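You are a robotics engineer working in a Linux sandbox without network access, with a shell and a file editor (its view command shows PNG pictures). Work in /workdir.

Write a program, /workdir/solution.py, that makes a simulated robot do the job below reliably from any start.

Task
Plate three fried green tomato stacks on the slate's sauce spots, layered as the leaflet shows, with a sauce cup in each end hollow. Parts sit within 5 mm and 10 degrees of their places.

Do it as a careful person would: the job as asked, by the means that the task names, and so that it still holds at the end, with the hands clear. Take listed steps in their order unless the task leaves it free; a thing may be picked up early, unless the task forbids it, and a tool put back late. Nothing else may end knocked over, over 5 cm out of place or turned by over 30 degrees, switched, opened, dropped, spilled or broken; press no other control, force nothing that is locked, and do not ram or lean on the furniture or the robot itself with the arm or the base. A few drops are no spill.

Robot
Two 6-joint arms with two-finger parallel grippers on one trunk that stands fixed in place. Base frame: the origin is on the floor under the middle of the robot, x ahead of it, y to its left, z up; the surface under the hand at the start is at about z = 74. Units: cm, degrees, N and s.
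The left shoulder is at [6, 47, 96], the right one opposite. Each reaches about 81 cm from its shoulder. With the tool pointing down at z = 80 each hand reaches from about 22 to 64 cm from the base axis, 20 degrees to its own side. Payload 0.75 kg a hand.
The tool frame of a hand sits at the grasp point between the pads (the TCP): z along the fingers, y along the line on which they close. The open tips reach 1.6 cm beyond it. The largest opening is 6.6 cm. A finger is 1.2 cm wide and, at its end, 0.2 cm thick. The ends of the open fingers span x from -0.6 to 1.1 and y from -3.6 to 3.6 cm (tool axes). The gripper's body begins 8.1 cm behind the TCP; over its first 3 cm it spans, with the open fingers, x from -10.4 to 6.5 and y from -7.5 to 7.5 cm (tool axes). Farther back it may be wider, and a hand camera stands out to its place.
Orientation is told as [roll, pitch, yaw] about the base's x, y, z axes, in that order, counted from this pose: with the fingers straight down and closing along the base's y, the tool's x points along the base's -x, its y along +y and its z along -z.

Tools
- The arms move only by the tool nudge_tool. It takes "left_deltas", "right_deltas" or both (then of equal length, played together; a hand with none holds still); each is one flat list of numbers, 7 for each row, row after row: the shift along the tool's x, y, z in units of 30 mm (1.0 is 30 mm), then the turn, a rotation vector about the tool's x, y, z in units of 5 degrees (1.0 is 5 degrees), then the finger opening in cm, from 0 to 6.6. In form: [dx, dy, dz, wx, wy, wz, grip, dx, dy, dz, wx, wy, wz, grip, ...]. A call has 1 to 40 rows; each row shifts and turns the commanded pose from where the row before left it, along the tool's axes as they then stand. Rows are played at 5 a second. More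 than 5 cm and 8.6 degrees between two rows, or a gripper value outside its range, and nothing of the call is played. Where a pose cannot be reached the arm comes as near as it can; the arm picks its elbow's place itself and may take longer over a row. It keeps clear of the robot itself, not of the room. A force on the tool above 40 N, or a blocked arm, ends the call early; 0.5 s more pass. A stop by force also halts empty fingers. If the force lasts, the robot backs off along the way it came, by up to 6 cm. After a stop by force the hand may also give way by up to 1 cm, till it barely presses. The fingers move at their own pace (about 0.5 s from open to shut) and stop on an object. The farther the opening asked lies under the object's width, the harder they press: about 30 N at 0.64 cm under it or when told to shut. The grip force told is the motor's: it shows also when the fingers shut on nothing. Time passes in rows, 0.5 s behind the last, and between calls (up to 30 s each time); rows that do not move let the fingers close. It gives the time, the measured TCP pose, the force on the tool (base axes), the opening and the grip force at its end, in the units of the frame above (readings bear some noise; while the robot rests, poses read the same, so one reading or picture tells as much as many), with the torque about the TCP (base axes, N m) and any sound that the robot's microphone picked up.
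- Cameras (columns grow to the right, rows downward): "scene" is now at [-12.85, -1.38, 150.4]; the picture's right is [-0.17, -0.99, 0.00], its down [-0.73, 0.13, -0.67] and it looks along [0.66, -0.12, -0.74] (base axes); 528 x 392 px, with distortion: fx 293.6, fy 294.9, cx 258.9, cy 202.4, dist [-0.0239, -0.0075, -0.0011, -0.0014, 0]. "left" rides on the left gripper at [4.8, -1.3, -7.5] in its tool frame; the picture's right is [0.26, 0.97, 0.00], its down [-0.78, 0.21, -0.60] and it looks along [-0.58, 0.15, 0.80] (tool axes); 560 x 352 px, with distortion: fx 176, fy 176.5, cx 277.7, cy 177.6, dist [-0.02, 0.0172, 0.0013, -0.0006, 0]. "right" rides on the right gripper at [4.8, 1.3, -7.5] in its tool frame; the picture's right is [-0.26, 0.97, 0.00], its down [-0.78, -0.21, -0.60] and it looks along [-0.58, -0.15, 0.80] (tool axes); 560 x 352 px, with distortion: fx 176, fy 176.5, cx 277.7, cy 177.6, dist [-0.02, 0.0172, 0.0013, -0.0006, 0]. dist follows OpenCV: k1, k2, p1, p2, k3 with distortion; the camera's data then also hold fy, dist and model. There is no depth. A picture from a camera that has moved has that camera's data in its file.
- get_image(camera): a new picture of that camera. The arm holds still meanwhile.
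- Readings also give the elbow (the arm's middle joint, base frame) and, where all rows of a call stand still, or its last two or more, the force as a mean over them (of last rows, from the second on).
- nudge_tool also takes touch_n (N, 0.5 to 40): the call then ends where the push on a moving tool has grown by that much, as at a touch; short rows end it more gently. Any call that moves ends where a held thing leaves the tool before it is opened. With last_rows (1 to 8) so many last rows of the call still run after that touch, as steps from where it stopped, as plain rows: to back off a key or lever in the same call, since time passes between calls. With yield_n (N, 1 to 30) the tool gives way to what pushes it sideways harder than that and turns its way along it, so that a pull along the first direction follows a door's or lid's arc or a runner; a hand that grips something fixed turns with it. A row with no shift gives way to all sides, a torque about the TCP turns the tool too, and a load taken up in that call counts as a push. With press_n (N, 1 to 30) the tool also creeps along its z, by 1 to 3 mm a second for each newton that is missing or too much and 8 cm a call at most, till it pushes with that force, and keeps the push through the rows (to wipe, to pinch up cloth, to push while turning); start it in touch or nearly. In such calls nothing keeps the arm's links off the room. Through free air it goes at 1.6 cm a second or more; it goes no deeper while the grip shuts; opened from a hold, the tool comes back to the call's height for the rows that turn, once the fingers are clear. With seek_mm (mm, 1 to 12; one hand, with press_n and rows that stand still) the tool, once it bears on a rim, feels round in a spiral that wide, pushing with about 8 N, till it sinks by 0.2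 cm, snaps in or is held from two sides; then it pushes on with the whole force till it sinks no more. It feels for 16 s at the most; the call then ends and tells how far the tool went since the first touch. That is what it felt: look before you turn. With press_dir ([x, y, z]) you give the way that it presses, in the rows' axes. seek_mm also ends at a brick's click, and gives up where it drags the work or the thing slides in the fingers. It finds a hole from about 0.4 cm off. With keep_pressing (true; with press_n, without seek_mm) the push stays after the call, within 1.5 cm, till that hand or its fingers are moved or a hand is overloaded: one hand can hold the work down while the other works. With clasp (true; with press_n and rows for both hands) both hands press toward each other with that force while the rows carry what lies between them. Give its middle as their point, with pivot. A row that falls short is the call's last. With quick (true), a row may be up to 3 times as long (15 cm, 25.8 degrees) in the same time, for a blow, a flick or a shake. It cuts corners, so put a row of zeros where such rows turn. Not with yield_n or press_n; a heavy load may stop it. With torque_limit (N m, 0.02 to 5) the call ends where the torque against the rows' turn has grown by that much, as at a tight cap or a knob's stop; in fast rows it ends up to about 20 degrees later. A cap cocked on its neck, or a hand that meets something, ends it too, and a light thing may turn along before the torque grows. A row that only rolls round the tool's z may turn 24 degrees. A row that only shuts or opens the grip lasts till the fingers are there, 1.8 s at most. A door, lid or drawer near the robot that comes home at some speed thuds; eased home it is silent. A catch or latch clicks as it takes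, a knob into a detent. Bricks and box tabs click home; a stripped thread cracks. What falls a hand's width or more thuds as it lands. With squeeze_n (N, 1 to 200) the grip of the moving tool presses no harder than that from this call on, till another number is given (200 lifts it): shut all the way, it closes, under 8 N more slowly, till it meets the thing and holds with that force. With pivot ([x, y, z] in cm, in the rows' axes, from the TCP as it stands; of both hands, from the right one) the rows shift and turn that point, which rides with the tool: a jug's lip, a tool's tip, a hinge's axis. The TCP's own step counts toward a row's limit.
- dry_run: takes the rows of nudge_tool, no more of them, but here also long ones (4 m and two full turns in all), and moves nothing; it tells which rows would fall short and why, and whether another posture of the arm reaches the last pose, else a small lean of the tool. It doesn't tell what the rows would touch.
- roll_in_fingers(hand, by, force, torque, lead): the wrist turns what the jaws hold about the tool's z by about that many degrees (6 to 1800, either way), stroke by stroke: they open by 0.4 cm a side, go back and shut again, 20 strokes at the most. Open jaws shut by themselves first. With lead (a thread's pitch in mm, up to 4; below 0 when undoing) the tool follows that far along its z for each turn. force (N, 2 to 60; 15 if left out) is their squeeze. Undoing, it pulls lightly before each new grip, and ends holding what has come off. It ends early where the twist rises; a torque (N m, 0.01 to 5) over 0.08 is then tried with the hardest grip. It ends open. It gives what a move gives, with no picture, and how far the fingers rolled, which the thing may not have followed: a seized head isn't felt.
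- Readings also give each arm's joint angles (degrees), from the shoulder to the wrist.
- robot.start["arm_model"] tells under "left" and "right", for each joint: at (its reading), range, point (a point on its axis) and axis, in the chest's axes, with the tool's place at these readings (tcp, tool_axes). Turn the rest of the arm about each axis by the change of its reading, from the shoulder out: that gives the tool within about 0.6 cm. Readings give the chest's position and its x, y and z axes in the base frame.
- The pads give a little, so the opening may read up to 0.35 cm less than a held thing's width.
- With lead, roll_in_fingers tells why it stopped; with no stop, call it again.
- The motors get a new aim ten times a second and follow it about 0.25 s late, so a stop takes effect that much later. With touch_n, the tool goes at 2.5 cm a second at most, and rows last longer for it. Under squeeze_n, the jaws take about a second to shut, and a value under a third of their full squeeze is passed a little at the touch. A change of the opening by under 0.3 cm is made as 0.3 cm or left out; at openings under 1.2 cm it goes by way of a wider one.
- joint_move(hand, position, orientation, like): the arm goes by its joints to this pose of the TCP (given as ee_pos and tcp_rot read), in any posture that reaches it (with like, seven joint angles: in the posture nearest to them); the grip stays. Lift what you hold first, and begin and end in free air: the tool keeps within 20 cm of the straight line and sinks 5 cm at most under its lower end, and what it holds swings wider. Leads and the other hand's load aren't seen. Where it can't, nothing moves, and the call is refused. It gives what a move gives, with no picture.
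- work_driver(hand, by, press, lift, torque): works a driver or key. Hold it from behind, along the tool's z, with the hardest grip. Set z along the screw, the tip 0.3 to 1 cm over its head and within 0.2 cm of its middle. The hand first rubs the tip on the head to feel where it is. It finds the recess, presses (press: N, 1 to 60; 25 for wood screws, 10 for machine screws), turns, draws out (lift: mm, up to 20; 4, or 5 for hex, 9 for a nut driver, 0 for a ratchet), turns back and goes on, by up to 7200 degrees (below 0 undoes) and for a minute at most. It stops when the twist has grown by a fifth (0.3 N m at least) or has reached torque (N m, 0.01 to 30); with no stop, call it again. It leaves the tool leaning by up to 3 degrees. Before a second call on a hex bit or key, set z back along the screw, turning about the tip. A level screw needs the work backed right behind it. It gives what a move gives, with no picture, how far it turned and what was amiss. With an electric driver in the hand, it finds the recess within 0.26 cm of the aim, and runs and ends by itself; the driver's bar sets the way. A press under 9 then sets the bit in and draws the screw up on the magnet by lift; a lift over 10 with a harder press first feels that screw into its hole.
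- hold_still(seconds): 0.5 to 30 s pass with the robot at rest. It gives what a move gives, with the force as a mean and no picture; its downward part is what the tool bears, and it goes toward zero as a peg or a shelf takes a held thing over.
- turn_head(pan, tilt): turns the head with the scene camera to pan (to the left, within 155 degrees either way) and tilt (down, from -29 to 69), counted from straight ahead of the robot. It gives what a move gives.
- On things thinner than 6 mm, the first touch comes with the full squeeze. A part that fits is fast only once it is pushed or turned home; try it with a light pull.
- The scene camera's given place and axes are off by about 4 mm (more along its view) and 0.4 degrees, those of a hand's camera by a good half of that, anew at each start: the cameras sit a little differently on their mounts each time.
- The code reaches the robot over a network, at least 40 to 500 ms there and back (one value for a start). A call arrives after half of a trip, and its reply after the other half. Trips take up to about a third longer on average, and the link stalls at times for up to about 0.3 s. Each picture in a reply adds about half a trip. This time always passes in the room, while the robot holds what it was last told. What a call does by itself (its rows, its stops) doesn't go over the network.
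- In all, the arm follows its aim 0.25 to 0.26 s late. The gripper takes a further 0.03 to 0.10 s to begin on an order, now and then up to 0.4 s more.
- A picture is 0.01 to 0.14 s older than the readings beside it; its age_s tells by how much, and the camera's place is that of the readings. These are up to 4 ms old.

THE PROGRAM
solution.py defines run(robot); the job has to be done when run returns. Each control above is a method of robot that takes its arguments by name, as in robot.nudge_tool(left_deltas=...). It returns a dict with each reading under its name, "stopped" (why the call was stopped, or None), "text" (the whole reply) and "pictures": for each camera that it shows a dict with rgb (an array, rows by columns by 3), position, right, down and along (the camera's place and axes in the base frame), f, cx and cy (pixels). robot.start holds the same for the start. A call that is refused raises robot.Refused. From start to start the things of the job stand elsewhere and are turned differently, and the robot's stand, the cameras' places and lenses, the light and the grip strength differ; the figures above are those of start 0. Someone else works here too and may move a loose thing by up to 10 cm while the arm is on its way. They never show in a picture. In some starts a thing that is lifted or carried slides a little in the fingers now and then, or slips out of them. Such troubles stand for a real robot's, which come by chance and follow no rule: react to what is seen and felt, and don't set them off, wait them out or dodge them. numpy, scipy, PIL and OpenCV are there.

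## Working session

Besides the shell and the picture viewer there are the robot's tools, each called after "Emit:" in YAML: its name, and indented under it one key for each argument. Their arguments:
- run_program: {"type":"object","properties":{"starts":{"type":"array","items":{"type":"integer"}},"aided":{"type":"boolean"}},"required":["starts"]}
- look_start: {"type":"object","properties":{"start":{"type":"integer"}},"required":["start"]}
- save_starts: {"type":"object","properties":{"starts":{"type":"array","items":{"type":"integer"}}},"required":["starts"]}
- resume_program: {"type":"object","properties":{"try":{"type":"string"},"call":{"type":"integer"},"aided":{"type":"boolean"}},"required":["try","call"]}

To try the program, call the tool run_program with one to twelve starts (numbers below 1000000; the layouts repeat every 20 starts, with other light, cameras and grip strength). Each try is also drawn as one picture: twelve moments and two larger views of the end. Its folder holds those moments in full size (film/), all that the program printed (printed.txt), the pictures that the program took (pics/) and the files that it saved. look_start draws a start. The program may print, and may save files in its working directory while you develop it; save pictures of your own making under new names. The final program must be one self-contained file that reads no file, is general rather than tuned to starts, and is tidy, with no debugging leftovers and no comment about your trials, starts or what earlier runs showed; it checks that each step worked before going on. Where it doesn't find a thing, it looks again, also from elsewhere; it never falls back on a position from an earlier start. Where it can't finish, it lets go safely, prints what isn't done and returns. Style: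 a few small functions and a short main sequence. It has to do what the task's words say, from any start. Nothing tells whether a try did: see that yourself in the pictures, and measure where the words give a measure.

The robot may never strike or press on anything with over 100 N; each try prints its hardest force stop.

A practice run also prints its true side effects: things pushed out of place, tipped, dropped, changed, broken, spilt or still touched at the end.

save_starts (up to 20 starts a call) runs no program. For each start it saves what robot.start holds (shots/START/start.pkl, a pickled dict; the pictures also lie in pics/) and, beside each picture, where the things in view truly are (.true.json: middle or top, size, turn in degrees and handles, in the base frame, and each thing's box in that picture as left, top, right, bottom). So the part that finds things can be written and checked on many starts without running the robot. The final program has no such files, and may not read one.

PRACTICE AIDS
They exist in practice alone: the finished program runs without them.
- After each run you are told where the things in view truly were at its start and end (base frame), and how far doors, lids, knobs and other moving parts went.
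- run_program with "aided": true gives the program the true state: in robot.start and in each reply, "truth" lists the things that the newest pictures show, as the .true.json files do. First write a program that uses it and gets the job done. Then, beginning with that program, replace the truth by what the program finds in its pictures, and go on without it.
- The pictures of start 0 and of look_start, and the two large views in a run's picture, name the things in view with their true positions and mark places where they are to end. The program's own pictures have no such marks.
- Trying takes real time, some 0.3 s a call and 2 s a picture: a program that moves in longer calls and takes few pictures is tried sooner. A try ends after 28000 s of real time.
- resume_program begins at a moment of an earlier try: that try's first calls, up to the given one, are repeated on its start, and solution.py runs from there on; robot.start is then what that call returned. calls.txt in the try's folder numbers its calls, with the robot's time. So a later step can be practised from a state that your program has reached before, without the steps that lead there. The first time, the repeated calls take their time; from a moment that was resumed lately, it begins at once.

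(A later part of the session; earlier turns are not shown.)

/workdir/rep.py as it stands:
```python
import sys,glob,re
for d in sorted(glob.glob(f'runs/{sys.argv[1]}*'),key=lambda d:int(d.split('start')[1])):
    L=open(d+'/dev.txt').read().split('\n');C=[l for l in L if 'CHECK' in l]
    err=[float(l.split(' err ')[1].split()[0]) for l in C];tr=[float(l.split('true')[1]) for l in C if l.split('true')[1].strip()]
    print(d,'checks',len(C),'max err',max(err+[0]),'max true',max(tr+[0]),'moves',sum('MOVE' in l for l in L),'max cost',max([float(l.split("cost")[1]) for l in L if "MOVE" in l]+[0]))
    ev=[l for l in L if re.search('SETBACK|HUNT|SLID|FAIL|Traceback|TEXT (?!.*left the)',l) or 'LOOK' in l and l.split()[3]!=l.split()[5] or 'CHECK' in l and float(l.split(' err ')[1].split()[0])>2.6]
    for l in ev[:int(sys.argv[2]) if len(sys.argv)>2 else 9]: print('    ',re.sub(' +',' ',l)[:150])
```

Emit:
run_program:
  starts: [154,155,156,157,158,159,160,161,164,165,166,167]

```text
start 154: the program ran to its end; ended at 1012 s after 514 calls; force stops 0; side effects: none; picture: runs/044_start154/film.png
truly, at the start (base frame, cm): slate platter middle [48.1, 0.4, 74.8], turned -85.0 degrees; fried green tomato middle [55.0, 39.0, 75.1], turned -90.0 degrees; mozzarella round middle [54.3, -29.0, 74.9], turned -41.0 degrees; red tomato slice middle [45.5, -35.5, 74.9], turned 6.0 degrees; fried green tomato middle [55.0, 30.0, 75.1], turned 51.0 degrees; pickle chip middle [54.2, -53.7, 74.5], turned -108.0 degrees; fried green tomato middle [48.4, 39.0, 75.1], turned 145.0 degrees; ham round middle [45.3, -29.3, 74.9], turned -166.0 degrees; pimento cheese round middle [54.5, -35.2, 74.9], turned -119.0 degrees; fried green tomato middle [48.4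, 30.0, 75.1], turned -74.0 degrees; yellow cherry tomato half middle [51.1, -58.9, 74.9], turned 100.0 degrees; fried green tomato middle [41.8, 39.0, 75.1], turned 20.0 degrees; mozzarella round middle [36.7, -42.0, 74.9], turned 69.0 degrees; red tomato slice middle [36.3, -29.6, 74.9], turned 116.0 degrees; fried green tomato middle [41.8, 30.0, 75.1], turned 161.0 degrees; pickle chip middle [36.5, -35.8, 74.9], turned -150.0 degrees
truly, at the end (base frame, cm): slate platter middle [48.1, 0.4, 74.8], turned -85.0 degrees; fried green tomato middle [48.1, 0.5, 79.9], turned -155.0 degrees; red tomato slice middle [47.3, 9.9, 78.6], turned 25.0 degrees; fried green tomato middle [47.2, 9.9, 79.9], turned -50.0 degrees; pickle chip middle [47.2, 9.8, 81.1], turned -3.0 degrees; fried green tomato middle [48.2, 0.3, 76.3], turned 60.0 degrees; ham round middle [48.0, 0.4, 77.5], turned 162.0 degrees; pimento cheese round middle [48.1, 0.5, 78.6], turned -49.0 degrees; fried green tomato middle [47.2, 9.9, 76.3], turned 169.0 degrees; yellow cherry tomato half middle [48.3, 0.4, 81.4], turned -126.0 degrees; fried green tomato middle [49.0, -9.1, 76.3], turned -15.0 degrees; mozzarella round middle [47.2, 9.9, 77.5], turned 39.0 degrees; red tomato slice middle [49.0, -9.1, 78.6], turned 101.0 degrees; fried green tomato middle [49.0, -9.1, 79.9], turned 137.0 degrees; pickle chip middle [48.9, -9.1, 81.1], turned -70.0 degrees; pink sauce cup middle [46.6, 18.1, 76.8], turned -124.0 degrees
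Done.

start 155: the program ran to its end; ended at 906 s after 524 calls; force stops 0; side effects: none; picture: runs/044_start155/film.png
truly, at the start (base frame, cm): slate platter middle [45.9, 0.0, 74.8], turned -87.0 degrees; fried green tomato middle [53.0, 39.7, 75.1], turned -91.0 degrees; mozzarella round middle [49.0, -28.3, 74.9], turned -43.0 degrees; red tomato slice middle [40.0, -34.5, 74.9], turned 4.0 degrees; fried green tomato middle [52.8, 30.7, 75.1], turned 50.0 degrees; pickle chip middle [45.6, -49.3, 74.5], turned 51.0 degrees; fried green tomato middle [46.4, 39.8, 75.1], turned 144.0 degrees; ham round middle [40.0, -28.3, 74.9], turned -168.0 degrees; pimento cheese round middle [49.0, -34.5, 74.9], turned -121.0 degrees; fried green tomato middle [46.2, 30.8, 75.1], turned -75.0 degrees; yellow cherry tomato half middle [43.7, -56.6, 74.9], turned -91.0 degrees; fried green tomato middle [39.8, 40.0, 75.1], turned 19.0 degrees; mozzarella round middle [31.0, -40.7, 74.9], turned 67.0 degrees; red tomato slice middle [31.0, -28.3, 74.9], turned 114.0 degrees; fried green tomato middle [39.6, 31.0, 75.1], turned 160.0 degrees; pickle chip middle [31.0, -34.5, 74.9], turned -152.0 degrees
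truly, at the end (base frame, cm): slate platter middle [45.9, 0.0, 74.8], turned -87.0 degrees; fried green tomato middle [46.0, 0.0, 76.3], turned -152.0 degrees; red tomato slice middle [45.6, 9.5, 78.6], turned 63.0 degrees; fried green tomato middle [45.6, 9.4, 79.9], turned 25.0 degrees; pickle chip middle [45.5, 9.5, 81.1], turned -169.0 degrees; fried green tomato middle [46.4, -9.4, 76.3], turned 64.0 degrees; ham round middle [45.9, 0.0, 77.5], turned 158.0 degrees; pimento cheese round middle [45.9, 0.0, 78.6], turned -46.0 degrees; fried green tomato middle [46.0, -0.1, 79.9], turned -82.0 degrees; yellow cherry tomato half middle [45.9, -0.1, 81.4], turned 35.0 degrees; fried green tomato middle [45.4, 9.6, 76.3], turned 9.0 degrees; mozzarella round middle [45.4, 9.5, 77.5], turned 39.0 degrees; red tomato slice middle [46.4, -9.4, 78.6], turned 97.0 degrees; fried green tomato middle [46.4, -9.4, 79.9], turned 63.0 degrees; pickle chip middle [46.4, -9.5, 81.1], turned 173.0 degrees; pink sauce cup middle [45.0, 17.8, 76.8], turned -128.0 degrees
Done.

start 156: the program ran to its end; ended at 900 s after 537 calls; force stops 0; side effects: none; picture: runs/044_start156/film.png
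truly, at the start (base frame, cm): slate platter middle [44.9, 4.5, 74.8], turned -86.0 degrees; fried green tomato middle [52.0, 44.0, 75.1], turned -97.0 degrees; mozzarella round middle [49.0, -23.3, 74.9], turned -43.0 degrees; red tomato slice middle [40.0, -29.5, 74.9], turned 4.0 degrees; fried green tomato middle [50.9, 35.1, 75.1], turned 44.0 degrees; pickle chip middle [51.4, -51.4, 74.5], turned -171.0 degrees; fried green tomato middle [45.4, 44.8, 75.1], turned 138.0 degrees; ham round middle [40.0, -23.3, 74.9], turned -168.0 degrees; pimento cheese round middle [49.0, -29.5, 74.9], turned -121.0 degrees; fried green tomato middle [44.3, 35.9, 75.1], turned -81.0 degrees; yellow cherry tomato half middle [46.1, -46.4, 74.9], turned 21.0 degrees; fried green tomato middle [38.9, 45.6, 75.1], turned 13.0 degrees; mozzarella round middle [31.0, -35.7, 74.9], turned 67.0 degrees; red tomato slice middle [31.0, -23.3, 74.9], turned 114.0 degrees; fried green tomato middle [37.8, 36.7, 75.1], turned 154.0 degrees; pickle chip middle [31.0, -29.5, 74.9], turned -152.0 degrees
truly, at the end (base frame, cm): slate platter middle [44.9, 4.5, 74.8], turned -86.0 degrees; fried green tomato middle [45.0, 4.5, 79.9], turned -162.0 degrees; mozzarella round middle [45.4, -5.1, 77.5], turned -58.0 degrees; red tomato slice middle [44.5, 13.9, 78.6], turned 61.0 degrees; fried green tomato middle [45.6, -4.9, 79.9], turned -32.0 degrees; pickle chip middle [44.2, 13.9, 81.1], turned -12.0 degrees; fried green tomato middle [44.9, 4.4, 76.3], turned 57.0 degrees; ham round middle [44.9, 4.5, 77.5], turned 162.0 degrees; pimento cheese round middle [44.9, 4.4, 78.6], turned -31.0 degrees; fried green tomato middle [45.5, -4.9, 76.3], turned -167.0 degrees; yellow cherry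 tomato half middle [44.9, 4.5, 81.4], turned 42.0 degrees; fried green tomato middle [44.4, 14.0, 79.9], turned 13.0 degrees; mozzarella round middle [44.3, 13.9, 77.5], turned 39.0 degrees; red tomato slice middle [45.5, -5.1, 78.6], turned -22.0 degrees; fried green tomato middle [44.3, 14.0, 76.3], turned 69.0 degrees; pickle chip middle [45.5, -5.0, 81.1], turned -67.0 degrees
Setback: the pimento cheese is not where it was expected
Setback: the right arm was stopped: stopped in row 7 (right hand): the held thing left the tool; the commanded pose is now the measured one
Setback: the right arm was stopped: stopped in row 9 (right hand): the held thing left the tool; the commanded pose is now the measured one
Done.

start 157: the program ran to its end; ended at 833 s after 481 calls; force stops 0; side effects: none; picture: runs/044_start157/film.png
truly, at the start (base frame, cm): slate platter middle [44.5, 0.1, 74.8], turned -90.0 degrees; fried green tomato middle [53.0, 39.2, 75.1], turned -90.0 degrees; mozzarella round middle [55.5, -27.3, 74.9], turned -43.0 degrees; red tomato slice middle [46.5, -33.5, 74.9], turned 4.0 degrees; fried green tomato middle [53.1, 30.2, 75.1], turned 51.0 degrees; pickle chip middle [42.4, -51.9, 74.5], turned 143.0 degrees; fried green tomato middle [46.4, 39.2, 75.1], turned 145.0 degrees; ham round middle [46.5, -27.3, 74.9], turned -168.0 degrees; pimento cheese round middle [55.5, -33.5, 74.9], turned -121.0 degrees; fried green tomato middle [46.5, 30.2, 75.1], turned -74.0 degrees; yellow cherry tomato half middle [55.9, -49.7, 74.9], turned 120.0 degrees; fried green tomato middle [39.8, 39.2, 75.1], turned 20.0 degrees; mozzarella round middle [37.5, -39.7, 74.9], turned 67.0 degrees; red tomato slice middle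 [37.5, -27.3, 74.9], turned 114.0 degrees; fried green tomato middle [39.9, 30.2, 75.1], turned 161.0 degrees; pickle chip middle [37.5, -33.5, 74.9], turned -152.0 degrees
truly, at the end (base frame, cm): slate platter middle [44.5, 0.1, 74.8], turned -90.0 degrees; fried green tomato middle [44.4, -9.3, 76.3], turned -175.0 degrees; red tomato slice middle [44.6, 9.6, 78.6], turned 11.0 degrees; fried green tomato middle [44.4, -9.3, 79.9], turned -33.0 degrees; pickle chip middle [44.5, 9.6, 81.1], turned -80.0 degrees; fried green tomato middle [44.5, 0.1, 76.3], turned 54.0 degrees; ham round middle [44.6, 0.2, 77.5], turned 158.0 degrees; pimento cheese round middle [44.6, 0.2, 78.6], turned -80.0 degrees; fried green tomato middle [44.6, 0.2, 79.9], turned -84.0 degrees; yellow cherry tomato half middle [44.5, 0.1, 81.4], turned 175.0 degrees; fried green tomato middle [44.5, 9.6, 76.3], turned 5.0 degrees; mozzarella round middle [44.5, 9.6, 77.5], turned -8.0 degrees; red tomato slice middle [44.5, -9.4, 78.6], turned 152.0 degrees; fried green tomato middle [44.5, 9.6, 79.9], turned 152.0 degrees; pickle chip middle [44.5, -9.4, 81.1], turned -112.0 degrees; pink sauce cup middle [44.5, 17.9, 76.8], turned -131.0 degrees
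Done.

start 158: the program ran to its end; ended at 950 s after 463 calls; force stops 0; side effects: none; picture: runs/044_start158/film.png
truly, at the start (base frame, cm): slate platter middle [34.2, 15.3, 74.8], turned -98.0 degrees; fried green tomato middle [50.0, 54.0, 75.1], turned -90.0 degrees; mozzarella round middle [49.0, -13.3, 74.9], turned -43.0 degrees; red tomato slice middle [40.0, -19.5, 74.9], turned 4.0 degrees; fried green tomato middle [50.0, 45.0, 75.1], turned 51.0 degrees; pickle chip middle [47.4, -35.2, 74.5], turned 104.0 degrees; fried green tomato middle [43.4, 54.0, 75.1], turned 145.0 degrees; ham round middle [40.0, -13.3, 74.9], turned -168.0 degrees; pimento cheese round middle [49.0, -19.5, 74.9], turned -121.0 degrees; fried green tomato middle [43.4, 45.0, 75.1], turned -74.0 degrees; yellow cherry tomato half middle [39.9, -34.9, 74.9], turned -113.0 degrees; fried green tomato middle [36.8, 54.0, 75.1], turned 20.0 degrees; mozzarella round middle [31.0, -25.7, 74.9], turned 67.0 degrees; red tomato slice middle [31.0, -13.3, 74.9], turned 114.0 degrees; fried green tomato middle [36.8, 45.0, 75.1], turned 161.0 degrees; pickle chip middle [31.0, -19.5, 74.9], turned -152.0 degrees
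truly, at the end (base frame, cm): slate platter middle [34.2, 15.3, 74.8], turned -98.0 degrees; fried green tomato middle [35.6, 24.7, 79.9], turned -120.0 degrees; mozzarella round middle [32.8, 5.7, 77.5], turned -33.0 degrees; red tomato slice middle [35.6, 24.6, 78.6], turned 109.0 degrees; fried green tomato middle [34.3, 15.3, 79.9], turned -33.0 degrees; pickle chip middle [35.5, 24.8, 81.1], turned 44.0 degrees; fried green tomato middle [35.6, 24.7, 76.3], turned 50.0 degrees; ham round middle [34.2, 15.2, 77.5], turned 172.0 degrees; pimento cheese round middle [34.1, 15.2, 78.6], turned -41.0 degrees; fried green tomato middle [33.0, 5.9, 76.3], turned -94.0 degrees; yellow cherry tomato half middle [34.2, 15.4, 81.4], turned 32.0 degrees; fried green tomato middle [34.1, 15.4, 76.3], turned 0.0 degrees; mozzarella round middle [35.5, 24.7, 77.5], turned -3.0 degrees; red tomato slice middle [32.8, 5.8, 78.6], turned 128.0 degrees; fried green tomato middle [32.9, 6.0, 79.9], turned 56.0 degrees; pickle chip middle [32.9, 6.0, 81.1], turned -77.0 degrees
Done.

start 159: the program ran to its end; ended at 931 s after 501 calls; force stops 0; side effects: none; picture: runs/044_start159/film.png
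truly, at the start (base frame, cm): slate platter middle [45.6, 0.2, 74.8], turned 85.0 degrees; fried green tomato middle [55.2, 39.4, 75.1], turned -91.0 degrees; mozzarella round middle [53.3, -28.2, 74.9], turned -45.0 degrees; red tomato slice middle [44.2, -34.2, 74.9], turned 2.0 degrees; fried green tomato middle [55.0, 30.4, 75.1], turned 50.0 degrees; pickle chip middle [56.8, -54.5, 74.5], turned -138.0 degrees; fried green tomato middle [48.6, 39.5, 75.1], turned 144.0 degrees; ham round middle [44.4, -28.0, 74.9], turned -170.0 degrees; pimento cheese round middle [53.2, -34.4, 74.9], turned -123.0 degrees; fried green tomato middle [48.4, 30.5, 75.1], turned -75.0 degrees; yellow cherry tomato half middle [44.9, -49.2, 74.9], turned -76.0 degrees; fried green tomato middle [42.0, 39.7, 75.1], turned 19.0 degrees; mozzarella round middle [35.0, -40.1, 74.9], turned 65.0 degrees; red tomato slice middle [35.4, -27.7, 74.9], turned 112.0 degrees; fried green tomato middle [41.8, 30.7, 75.1], turned 160.0 degrees; pickle chip middle [35.2, -33.9, 74.9], turned -154.0 degrees
truly, at the end (base frame, cm): slate platter middle [45.6, 0.2, 74.8], turned 85.0 degrees; fried green tomato middle [44.8, -9.3, 76.3], turned -172.0 degrees; red tomato slice middle [46.5, 9.6, 78.6], turned -4.0 degrees; fried green tomato middle [46.4, 9.7, 79.9], turned 34.0 degrees; pickle chip middle [46.2, 9.7, 81.1], turned -49.0 degrees; fried green tomato middle [45.7, 0.3, 76.3], turned 53.0 degrees; ham round middle [45.7, 0.3, 77.5], turned 160.0 degrees; pimento cheese round middle [45.8, 0.3, 78.6], turned -57.0 degrees; fried green tomato middle [44.9, -9.2, 79.9], turned -169.0 degrees; yellow cherry tomato half middle [45.7, 0.2, 81.4], turned -87.0 degrees; fried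 green tomato middle [46.6, 9.6, 76.3], turned -3.0 degrees; mozzarella round middle [46.4, 9.7, 77.5], turned -5.0 degrees; fried green tomato middle [45.6, 0.2, 79.9], turned 75.0 degrees; pickle chip middle [44.8, -9.3, 81.1], turned -120.0 degrees; pink sauce cup middle [44.1, -17.5, 76.8], turned -127.0 degrees; white sauce cup middle [47.0, 18.0, 76.8], turned -146.0 degrees
Setback: the left arm was stopped: stopped in row 6 (left hand): the held thing left the tool; the commanded pose is now the measured one
Done.

start 160: the program ran to its end; ended at 817 s after 465 calls; force stops 0; side effects: none; picture: runs/044_start160/film.png
truly, at the start (base frame, cm): slate platter middle [36.6, -5.1, 74.8], turned 81.0 degrees; fried green tomato middle [49.7, 34.0, 75.1], turned -92.0 degrees; mozzarella round middle [49.0, -33.3, 74.9], turned -43.0 degrees; red tomato slice middle [40.0, -39.5, 74.9], turned 4.0 degrees; fried green tomato middle [49.4, 25.0, 75.1], turned 49.0 degrees; pickle chip middle [49.1, -58.5, 74.5], turned 12.0 degrees; fried green tomato middle [43.1, 34.2, 75.1], turned 143.0 degrees; ham round middle [40.0, -33.3, 74.9], turned -168.0 degrees; pimento cheese round middle [49.0, -39.5, 74.9], turned -121.0 degrees; fried green tomato middle [42.8, 25.3, 75.1], turned -76.0 degrees; yellow cherry tomato half middle [39.7, -56.3, 74.9], turned -63.0 degrees; fried green tomato middle [36.5, 34.5, 75.1], turned 18.0 degrees; mozzarella round middle [31.0, -45.7, 74.9], turned 67.0 degrees; red tomato slice middle [31.0, -33.3, 74.9], turned 114.0 degrees; fried green tomato middle [36.2, 25.5, 75.1], turned 159.0 degrees; pickle chip middle [31.0, -39.5, 74.9], turned -152.0 degrees
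truly, at the end (base frame, cm): slate platter middle [36.6, -5.1, 74.8], turned 81.0 degrees; fried green tomato middle [35.1, -14.6, 76.3], turned 172.0 degrees; mozzarella round middle [38.0, 4.1, 77.5], turned -39.0 degrees; red tomato slice middle [38.0, 4.2, 78.6], turned 124.0 degrees; fried green tomato middle [36.6, -5.1, 76.3], turned 19.0 degrees; pickle chip middle [38.1, 4.3, 81.1], turned 132.0 degrees; fried green tomato middle [35.0, -14.5, 79.9], turned 43.0 degrees; ham round middle [36.6, -5.1, 77.5], turned 163.0 degrees; pimento cheese round middle [36.6, -5.2, 78.6], turned -51.0 degrees; fried green tomato middle [38.1, 4.3, 76.3], turned -95.0 degrees; yellow cherry tomato half middle [36.5, -5.3, 81.4], turned 8.0 degrees; fried green tomato middle [36.7, -5.2, 79.9], turned 123.0 degrees; red tomato slice middle [35.0, -14.6, 78.6], turned -135.0 degrees; fried green tomato middle [38.1, 4.3, 79.9], turned 144.0 degrees; pickle chip middle [35.1, -14.5, 81.1], turned -112.0 degrees; pink sauce cup middle [33.7, -22.8, 76.8], turned -145.0 degrees
Setback: the pink sauce cup is not where it was expected
Done.

start 161: the program ran to its end; ended at 888 s after 495 calls; force stops 0; side effects: none; picture: runs/044_start161/film.png
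truly, at the start (base frame, cm): slate platter middle [41.5, 4.5, 74.8], turned -91.0 degrees; fried green tomato middle [52.0, 43.1, 75.1], turned -90.0 degrees; mozzarella round middle [49.0, -23.3, 74.9], turned -43.0 degrees; red tomato slice middle [40.0, -29.5, 74.9], turned 4.0 degrees; fried green tomato middle [52.0, 34.1, 75.1], turned 51.0 degrees; pickle chip middle [50.2, -43.5, 74.5], turned 63.0 degrees; fried green tomato middle [45.4, 43.1, 75.1], turned 145.0 degrees; ham round middle [40.0, -23.3, 74.9], turned -168.0 degrees; pimento cheese round middle [49.0, -29.5, 74.9], turned -121.0 degrees; fried green tomato middle [45.4, 34.1, 75.1], turned -74.0 degrees; yellow cherry tomato half middle [40.9, -45.4, 74.9], turned -30.0 degrees; fried green tomato middle [38.8, 43.1, 75.1], turned 20.0 degrees; mozzarella round middle [31.0, -35.7, 74.9], turned 67.0 degrees; red tomato slice middle [31.0, -23.3, 74.9], turned 114.0 degrees; fried green tomato middle [38.8, 34.1, 75.1], turned 161.0 degrees; pickle chip middle [31.0, -29.5, 74.9], turned -152.0 degrees
truly, at the end (base frame, cm): slate platter middle [41.5, 4.5, 74.8], turned -91.0 degrees; fried green tomato middle [41.4, 4.5, 79.9], turned -165.0 degrees; mozzarella round middle [41.2, -5.1, 77.5], turned -42.0 degrees; red tomato slice middle [41.6, 14.0, 78.6], turned -2.0 degrees; fried green tomato middle [41.6, 14.0, 79.9], turned 31.0 degrees; pickle chip middle [41.6, 14.1, 81.1], turned 120.0 degrees; fried green tomato middle [41.2, -4.9, 76.3], turned 44.0 degrees; ham round middle [41.4, 4.6, 77.5], turned 162.0 degrees; pimento cheese round middle [41.6, 4.6, 78.6], turned -42.0 degrees; fried green tomato middle [41.6, 14.0, 76.3], turned -86.0 degrees; yellow cherry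 tomato half middle [41.5, 4.5, 81.4], turned -50.0 degrees; fried green tomato middle [41.5, 4.5, 76.3], turned 9.0 degrees; mozzarella round middle [41.6, 14.0, 77.5], turned 2.0 degrees; red tomato slice middle [41.4, -5.0, 78.6], turned 158.0 degrees; fried green tomato middle [41.4, -5.0, 79.9], turned -157.0 degrees; pickle chip middle [41.4, -4.8, 81.1], turned -111.0 degrees
Done.

start 164: the program ran to its end; ended at 1038 s after 563 calls; force stops 0; side effects: none; picture: runs/044_start164/film.png
truly, at the start (base frame, cm): slate platter middle [46.6, 10.8, 74.8], turned -91.0 degrees; fried green tomato middle [54.2, 49.7, 75.1], turned -91.0 degrees; mozzarella round middle [53.9, -17.1, 74.9], turned -44.0 degrees; red tomato slice middle [44.8, -23.2, 74.9], turned 3.0 degrees; fried green tomato middle [54.1, 40.7, 75.1], turned 50.0 degrees; pickle chip middle [50.7, -38.1, 74.5], turned -127.0 degrees; fried green tomato middle [47.6, 49.8, 75.1], turned 144.0 degrees; ham round middle [44.9, -17.0, 74.9], turned -169.0 degrees; pimento cheese round middle [53.8, -23.3, 74.9], turned -122.0 degrees; fried green tomato middle [47.5, 40.8, 75.1], turned -75.0 degrees; yellow cherry tomato half middle [40.1, -36.9, 74.9], turned 104.0 degrees; fried green tomato middle [41.0, 49.8, 75.1], turned 19.0 degrees; mozzarella round middle [35.7, -29.3, 74.9], turned 66.0 degrees; red tomato slice middle [35.9, -16.9, 74.9], turned 113.0 degrees; fried green tomato middle [40.9, 40.8, 75.1], turned 160.0 degrees; pickle chip middle [35.8, -23.1, 74.9], turned -153.0 degrees
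truly, at the end (base frame, cm): slate platter middle [46.6, 10.8, 74.8], turned -91.0 degrees; fried green tomato middle [46.6, 10.9, 79.9], turned -131.0 degrees; red tomato slice middle [47.0, 20.3, 78.6], turned 25.0 degrees; fried green tomato middle [46.9, 20.3, 79.9], turned 40.0 degrees; pickle chip middle [46.3, 1.2, 81.1], turned -141.0 degrees; fried green tomato middle [46.4, 1.3, 76.3], turned 54.0 degrees; ham round middle [46.6, 10.9, 77.5], turned 147.0 degrees; pimento cheese round middle [46.7, 10.7, 78.6], turned -83.0 degrees; fried green tomato middle [46.3, 1.4, 79.9], turned -81.0 degrees; yellow cherry tomato half middle [46.5, 10.9, 81.4], turned 104.0 degrees; fried green tomato middle [46.6, 10.8, 76.3], turned 9.0 degrees; mozzarella round middle [46.9, 20.2, 77.5], turned 24.0 degrees; fried green tomato middle [46.9, 20.3, 76.3], turned 156.0 degrees; pickle chip middle [47.0, 20.3, 81.1], turned -66.0 degrees; pink sauce cup middle [47.0, 28.7, 76.8], turned -145.0 degrees; white sauce cup middle [46.2, -7.1, 76.8], turned 167.0 degrees
Setback: the left arm was stopped: stopped in row 6 (left hand): the held thing left the tool; the commanded pose is now the measured one
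Done.

start 165: the program ran to its end; ended at 1286 s after 568 calls; force stops 0; side effects: none; picture: runs/044_start165/film.png
truly, at the start (base frame, cm): slate platter middle [50.2, -0.2, 74.8], turned -93.0 degrees; fried green tomato middle [55.0, 39.0, 75.1], turned -90.0 degrees; mozzarella round middle [54.0, -28.3, 74.9], turned -43.0 degrees; red tomato slice middle [45.0, -34.5, 74.9], turned 4.0 degrees; fried green tomato middle [55.0, 30.0, 75.1], turned 51.0 degrees; pickle chip middle [52.3, -53.3, 74.5], turned -94.0 degrees; fried green tomato middle [48.4, 39.0, 75.1], turned 145.0 degrees; ham round middle [45.0, -28.3, 74.9], turned -168.0 degrees; pimento cheese round middle [54.0, -34.5, 74.9], turned -121.0 degrees; fried green tomato middle [48.4, 30.0, 75.1], turned -74.0 degrees; yellow cherry tomato half middle [44.8, -49.9, 74.9], turned 115.0 degrees; fried green tomato middle [41.8, 39.0, 75.1], turned 20.0 degrees; mozzarella round middle [36.0, -40.7, 74.9], turned 67.0 degrees; red tomato slice middle [36.0, -28.3, 74.9], turned 114.0 degrees; fried green tomato middle [41.8, 30.0, 75.1], turned 161.0 degrees; pickle chip middle [36.0, -34.5, 74.9], turned -152.0 degrees
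truly, at the end (base frame, cm): slate platter middle [50.2, -0.2, 74.8], turned -93.0 degrees; fried green tomato middle [50.2, -0.2, 76.3], turned -155.0 degrees; red tomato slice middle [50.7, 9.3, 78.6], turned 14.0 degrees; fried green tomato middle [50.2, -0.2, 79.9], turned -30.0 degrees; pickle chip middle [50.7, 9.2, 81.1], turned -12.0 degrees; fried green tomato middle [49.8, -9.7, 76.3], turned 105.0 degrees; ham round middle [50.1, -0.1, 77.5], turned 152.0 degrees; pimento cheese round middle [50.3, -0.2, 78.6], turned -54.0 degrees; fried green tomato middle [49.8, -9.7, 79.9], turned 166.0 degrees; yellow cherry tomato half middle [50.3, -0.1, 81.4], turned -130.0 degrees; fried green tomato middle [50.8, 9.2, 76.3], turned -57.0 degrees; mozzarella round middle [51.0, 9.3, 77.5], turned 82.0 degrees; red tomato slice middle [49.8, -9.8, 78.6], turned 123.0 degrees; fried green tomato middle [50.7, 9.3, 79.9], turned 156.0 degrees; pickle chip middle [49.7, -9.8, 81.1], turned 132.0 degrees; pink sauce cup middle [51.1, 17.5, 76.8], turned -130.0 degrees
Setback: the left arm was stopped: stopped in row 12 (left hand): the held thing left the tool; the commanded pose is now the measured one
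Setback: the fingers do not get round the red tomato
Done.

start 166: the program ran to its end; ended at 893 s after 511 calls; force stops 0; side effects: none; picture: runs/044_start166/film.png
truly, at the start (base frame, cm): slate platter middle [50.5, 0.0, 74.8], turned -90.0 degrees; fried green tomato middle [56.1, 39.1, 75.1], turned -95.0 degrees; mozzarella round middle [54.0, -28.3, 74.9], turned -43.0 degrees; red tomato slice middle [45.0, -34.5, 74.9], turned 4.0 degrees; fried green tomato middle [55.3, 30.1, 75.1], turned 46.0 degrees; pickle chip middle [51.6, -41.3, 74.9], turned 14.0 degrees; fried green tomato middle [49.5, 39.7, 75.1], turned 140.0 degrees; ham round middle [45.0, -28.3, 74.9], turned -168.0 degrees; pimento cheese round middle [54.0, -34.5, 74.9], turned -121.0 degrees; fried green tomato middle [48.7, 30.8, 75.1], turned -79.0 degrees; yellow cherry tomato half middle [54.6, -49.7, 74.9], turned -74.0 degrees; fried green tomato middle [43.0, 40.3, 75.1], turned 15.0 degrees; mozzarella round middle [36.0, -40.7, 74.9], turned 67.0 degrees; red tomato slice middle [36.0, -28.3, 74.9], turned 114.0 degrees; fried green tomato middle [42.1, 31.4, 75.1], turned 156.0 degrees; pickle chip middle [36.0, -34.5, 74.9], turned -152.0 degrees
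truly, at the end (base frame, cm): slate platter middle [50.5, 0.0, 74.8], turned -90.0 degrees; fried green tomato middle [50.8, 0.0, 79.9], turned -165.0 degrees; mozzarella round middle [50.3, -9.5, 77.5], turned -58.0 degrees; red tomato slice middle [50.6, 9.5, 78.6], turned 72.0 degrees; fried green tomato middle [50.4, 0.1, 76.3], turned -20.0 degrees; pickle chip middle [50.4, -9.6, 81.1], turned -31.0 degrees; fried green tomato middle [50.7, 9.5, 76.3], turned 30.0 degrees; ham round middle [50.5, 0.0, 77.5], turned 152.0 degrees; pimento cheese round middle [50.6, 0.1, 78.6], turned -45.0 degrees; fried green tomato middle [50.5, -9.4, 76.3], turned -160.0 degrees; yellow cherry tomato half middle [50.7, 0.2, 81.4], turned -73.0 degrees; fried green tomato middle [50.5, -9.4, 79.9], turned -10.0 degrees; mozzarella round middle [50.7, 9.5, 77.5], turned 82.0 degrees; red tomato slice middle [50.5, -9.5, 78.6], turned 98.0 degrees; fried green tomato middle [50.6, 9.5, 79.9], turned 75.0 degrees; pickle chip middle [50.7, 9.6, 81.1], turned -76.0 degrees
Done.

start 167: the program ran to its end; ended at 915 s after 528 calls; force stops 0; side effects: none; picture: runs/044_start167/film.png
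truly, at the start (base frame, cm): slate platter middle [42.5, 15.2, 74.8], turned -94.0 degrees; fried green tomato middle [51.6, 53.9, 75.1], turned -92.0 degrees; mozzarella round middle [49.2, -13.2, 74.9], turned -44.0 degrees; red tomato slice middle [40.0, -19.2, 74.9], turned 3.0 degrees; fried green tomato middle [51.3, 44.9, 75.1], turned 49.0 degrees; pickle chip middle [50.6, -38.4, 74.5], turned 149.0 degrees; fried green tomato middle [45.0, 54.1, 75.1], turned 143.0 degrees; ham round middle [40.2, -13.0, 74.9], turned -169.0 degrees; pimento cheese round middle [49.0, -19.4, 74.9], turned -122.0 degrees; fried green tomato middle [44.7, 45.1, 75.1], turned -76.0 degrees; yellow cherry tomato half middle [41.2, -27.2, 75.2], turned -120.0 degrees; fried green tomato middle [38.4, 54.4, 75.1], turned 18.0 degrees; mozzarella round middle [30.9, -25.1, 74.9], turned 66.0 degrees; red tomato slice middle [31.2, -12.8, 74.9], turned 113.0 degrees; fried green tomato middle [38.1, 45.4, 75.1], turned 159.0 degrees; pickle chip middle [31.0, -18.9, 74.9], turned -153.0 degrees
truly, at the end (base frame, cm): slate platter middle [42.5, 15.2, 74.8], turned -94.0 degrees; fried green tomato middle [43.2, 24.6, 79.9], turned -123.0 degrees; mozzarella round middle [41.7, 5.5, 77.5], turned -55.0 degrees; red tomato slice middle [43.3, 24.6, 78.6], turned -19.0 degrees; fried green tomato middle [42.5, 15.2, 79.9], turned 24.0 degrees; pickle chip middle [43.3, 24.6, 81.1], turned -114.0 degrees; fried green tomato middle [41.9, 5.7, 76.3], turned 132.0 degrees; ham round middle [42.6, 15.2, 77.5], turned 99.0 degrees; pimento cheese round middle [42.6, 15.0, 78.6], turned -125.0 degrees; fried green tomato middle [42.6, 15.2, 76.3], turned -90.0 degrees; yellow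 cherry tomato half middle [42.4, 15.2, 81.4], turned -114.0 degrees; fried green tomato middle [41.9, 5.8, 79.9], turned 14.0 degrees; mozzarella round middle [43.3, 24.5, 77.5], turned 21.0 degrees; red tomato slice middle [41.9, 5.6, 78.6], turned 87.0 degrees; fried green tomato middle [43.2, 24.7, 76.3], turned 149.0 degrees; pickle chip middle [41.8, 5.8, 81.1], turned -77.0 degrees
Setback: the left arm was stopped: stopped in row 6 (left hand): the held thing left the tool; the commanded pose is now the measured one
Setback: the left arm was stopped: stopped in row 4 (left hand): the held thing left the tool; the commanded pose is now the measured one
Done.
```

```bash
cd /workdir && cat mk.sh && python3 rep.py 044 2>&1 | tail -80
```

```text
#!/bin/sh
cd /workdir; cat src/[a-y]_*.py > solution.py; [ "$1" = final ] || cat src/z_dev.py >> solution.py; python3 -m py_compile solution.py && wc -l solution.py
runs/044_start154 checks 17 max err 2.0 max true 0 moves 23 max cost 10.6
runs/044_start155 checks 17 max err 1.3 max true 0 moves 23 max cost 6.0
runs/044_start156 checks 17 max err 1.9 max true 0 moves 24 max cost 4.9
     [55 105] load SLID [-0.5 -0.4 -3.6] axis [1.9 0. ] w 5.16
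     [200 346] load SLID [-1.6 -0.7 -5.3] axis [-2.7 0. ] w 5.12
     [202 348] load SLID [-1.5 -0.7 -5.3] axis [-2.5 -0. ] w 5.12
     [207 354] load SLID [-1.4 -0.8 -4.5] axis [-2.9 -0. ] w 5.12
     [210 358] load SLID [-1.4 -0.7 -4.3] axis [-3. -0.] w 5.12
     [219 373] SETBACK the pimento cheese is not where it was expected
     [219 373] part FAIL pimento cheese [ 49.73 -29.27 74.37] sup [0.] 
     [394 659] SETBACK the right arm was stopped: stopped in row 7 (right hand): the held thing left the tool; the commanded pose is now the measured one
     [404 675] HUNT cherry tomato half [ 44.35 -33.5 78.44] -> (array([ 45.61, -37.44, 74.78]), 0)
runs/044_start157 checks 17 max err 1.7 max true 0 moves 21 max cost 7.2
runs/044_start158 checks 17 max err 1.9 max true 0 moves 20 max cost 7.0
     [352 725] load SLID [3.3 0.3 2. ] axis [-0.9 0.1] w 2.87
     [354 731] load SLID [3.1 0.2 1.9] axis [0.2 0.2] w 2.87
     [356 734] load SLID [3.1 0.2 2. ] axis [0.2 0.3] w 2.87
     [360 740] load SLID [2.7 0.2 2.4] axis [0.3 0.2] w 2.87
runs/044_start159 checks 17 max err 1.8 max true 0 moves 22 max cost 6.4
     [425 784] SETBACK the left arm was stopped: stopped in row 6 (left hand): the held thing left the tool; the commanded pose is now the measured one
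     [435 806] HUNT pink sauce cup [34.36 30.82 77.85] -> (array([33.42, 29.64, 74.37]), 6)
runs/044_start160 checks 17 max err 1.7 max true 0 moves 19 max cost 10.3
     [398 698] load SLID [ 7.3 -1.1 -0.2] axis [-1.7 0.5] w 5.35
     [401 702] load SLID [ 6.2 -1.1 0.3] axis [-1.3 0.5] w 5.33
     [405 707] SETBACK the pink sauce cup is not where it was expected
     [405 707] part FAIL pink sauce cup [ 33.38 -23.25 75.29] sup [0.46 0.5 0.47 0.47 0.41] 
     [419 740] HUNT pink sauce cup [ 48.4 -18.4 74. ] -> (array([ 48.23, -18.31, 74. ]), 0)
runs/044_start161 checks 17 max err 2.0 max true 0 moves 21 max cost 6.8
runs/044_start164 checks 17 max err 1.3 max true 0 moves 25 max cost 6.6
     [71 138] SETBACK the left arm was stopped: stopped in row 6 (left hand): the held thing left the tool; the commanded pose is now the measured one
     [81 156] HUNT fried tomato [41.86 41.49 77.17] -> (array([41.99, 41.46, 74.37]), 0)
runs/044_start165 checks 17 max err 1.8 max true 0 moves 25 max cost 7.0
     [205 479] SETBACK the left arm was stopped: stopped in row 12 (left hand): the held thing left the tool; the commanded pose is now the measured one
     [215 507] HUNT red tomato [50.3 8.81 80.28] -> (array([48.53, 7.39, 77.87]), 52)
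     [224 528] SETBACK the fingers do not get round the red tomato
     [232 555] HUNT red tomato [48.53 7.39 77.87] -> (array([49.34, 6.72, 77.66]), 46)
     [525 1194] load SLID [-5.2 0.7 -4. ] axis [ 0.9 -0.2] w 5.51
     [527 1200] load SLID [-5.2 0.8 -3.9] axis [ 0.9 -0.3] w 5.51
     [529 1203] load SLID [-5. 0.8 -3.6] axis [ 0.3 -0.2] w 5.51
runs/044_start166 checks 17 max err 2.5 max true 0 moves 23 max cost 4.3
runs/044_start167 checks 17 max err 2.1 max true 0 moves 25 max cost 6.2
     [138 248] SETBACK the left arm was stopped: stopped in row 6 (left hand): the held thing left the tool; the commanded pose is now the measured one
     [148 270] HUNT ham [28.49 4.31 76.55] -> (array([28.52, 4.16, 74. ]), 0)
     [215 386] SETBACK the left arm was stopped: stopped in row 4 (left hand): the held thing left the tool; the commanded pose is now the measured one
     [225 409] HUNT red tomato [28.68 4.28 76.64] -> (array([28.68, 4.11, 74. ]), 0)
```

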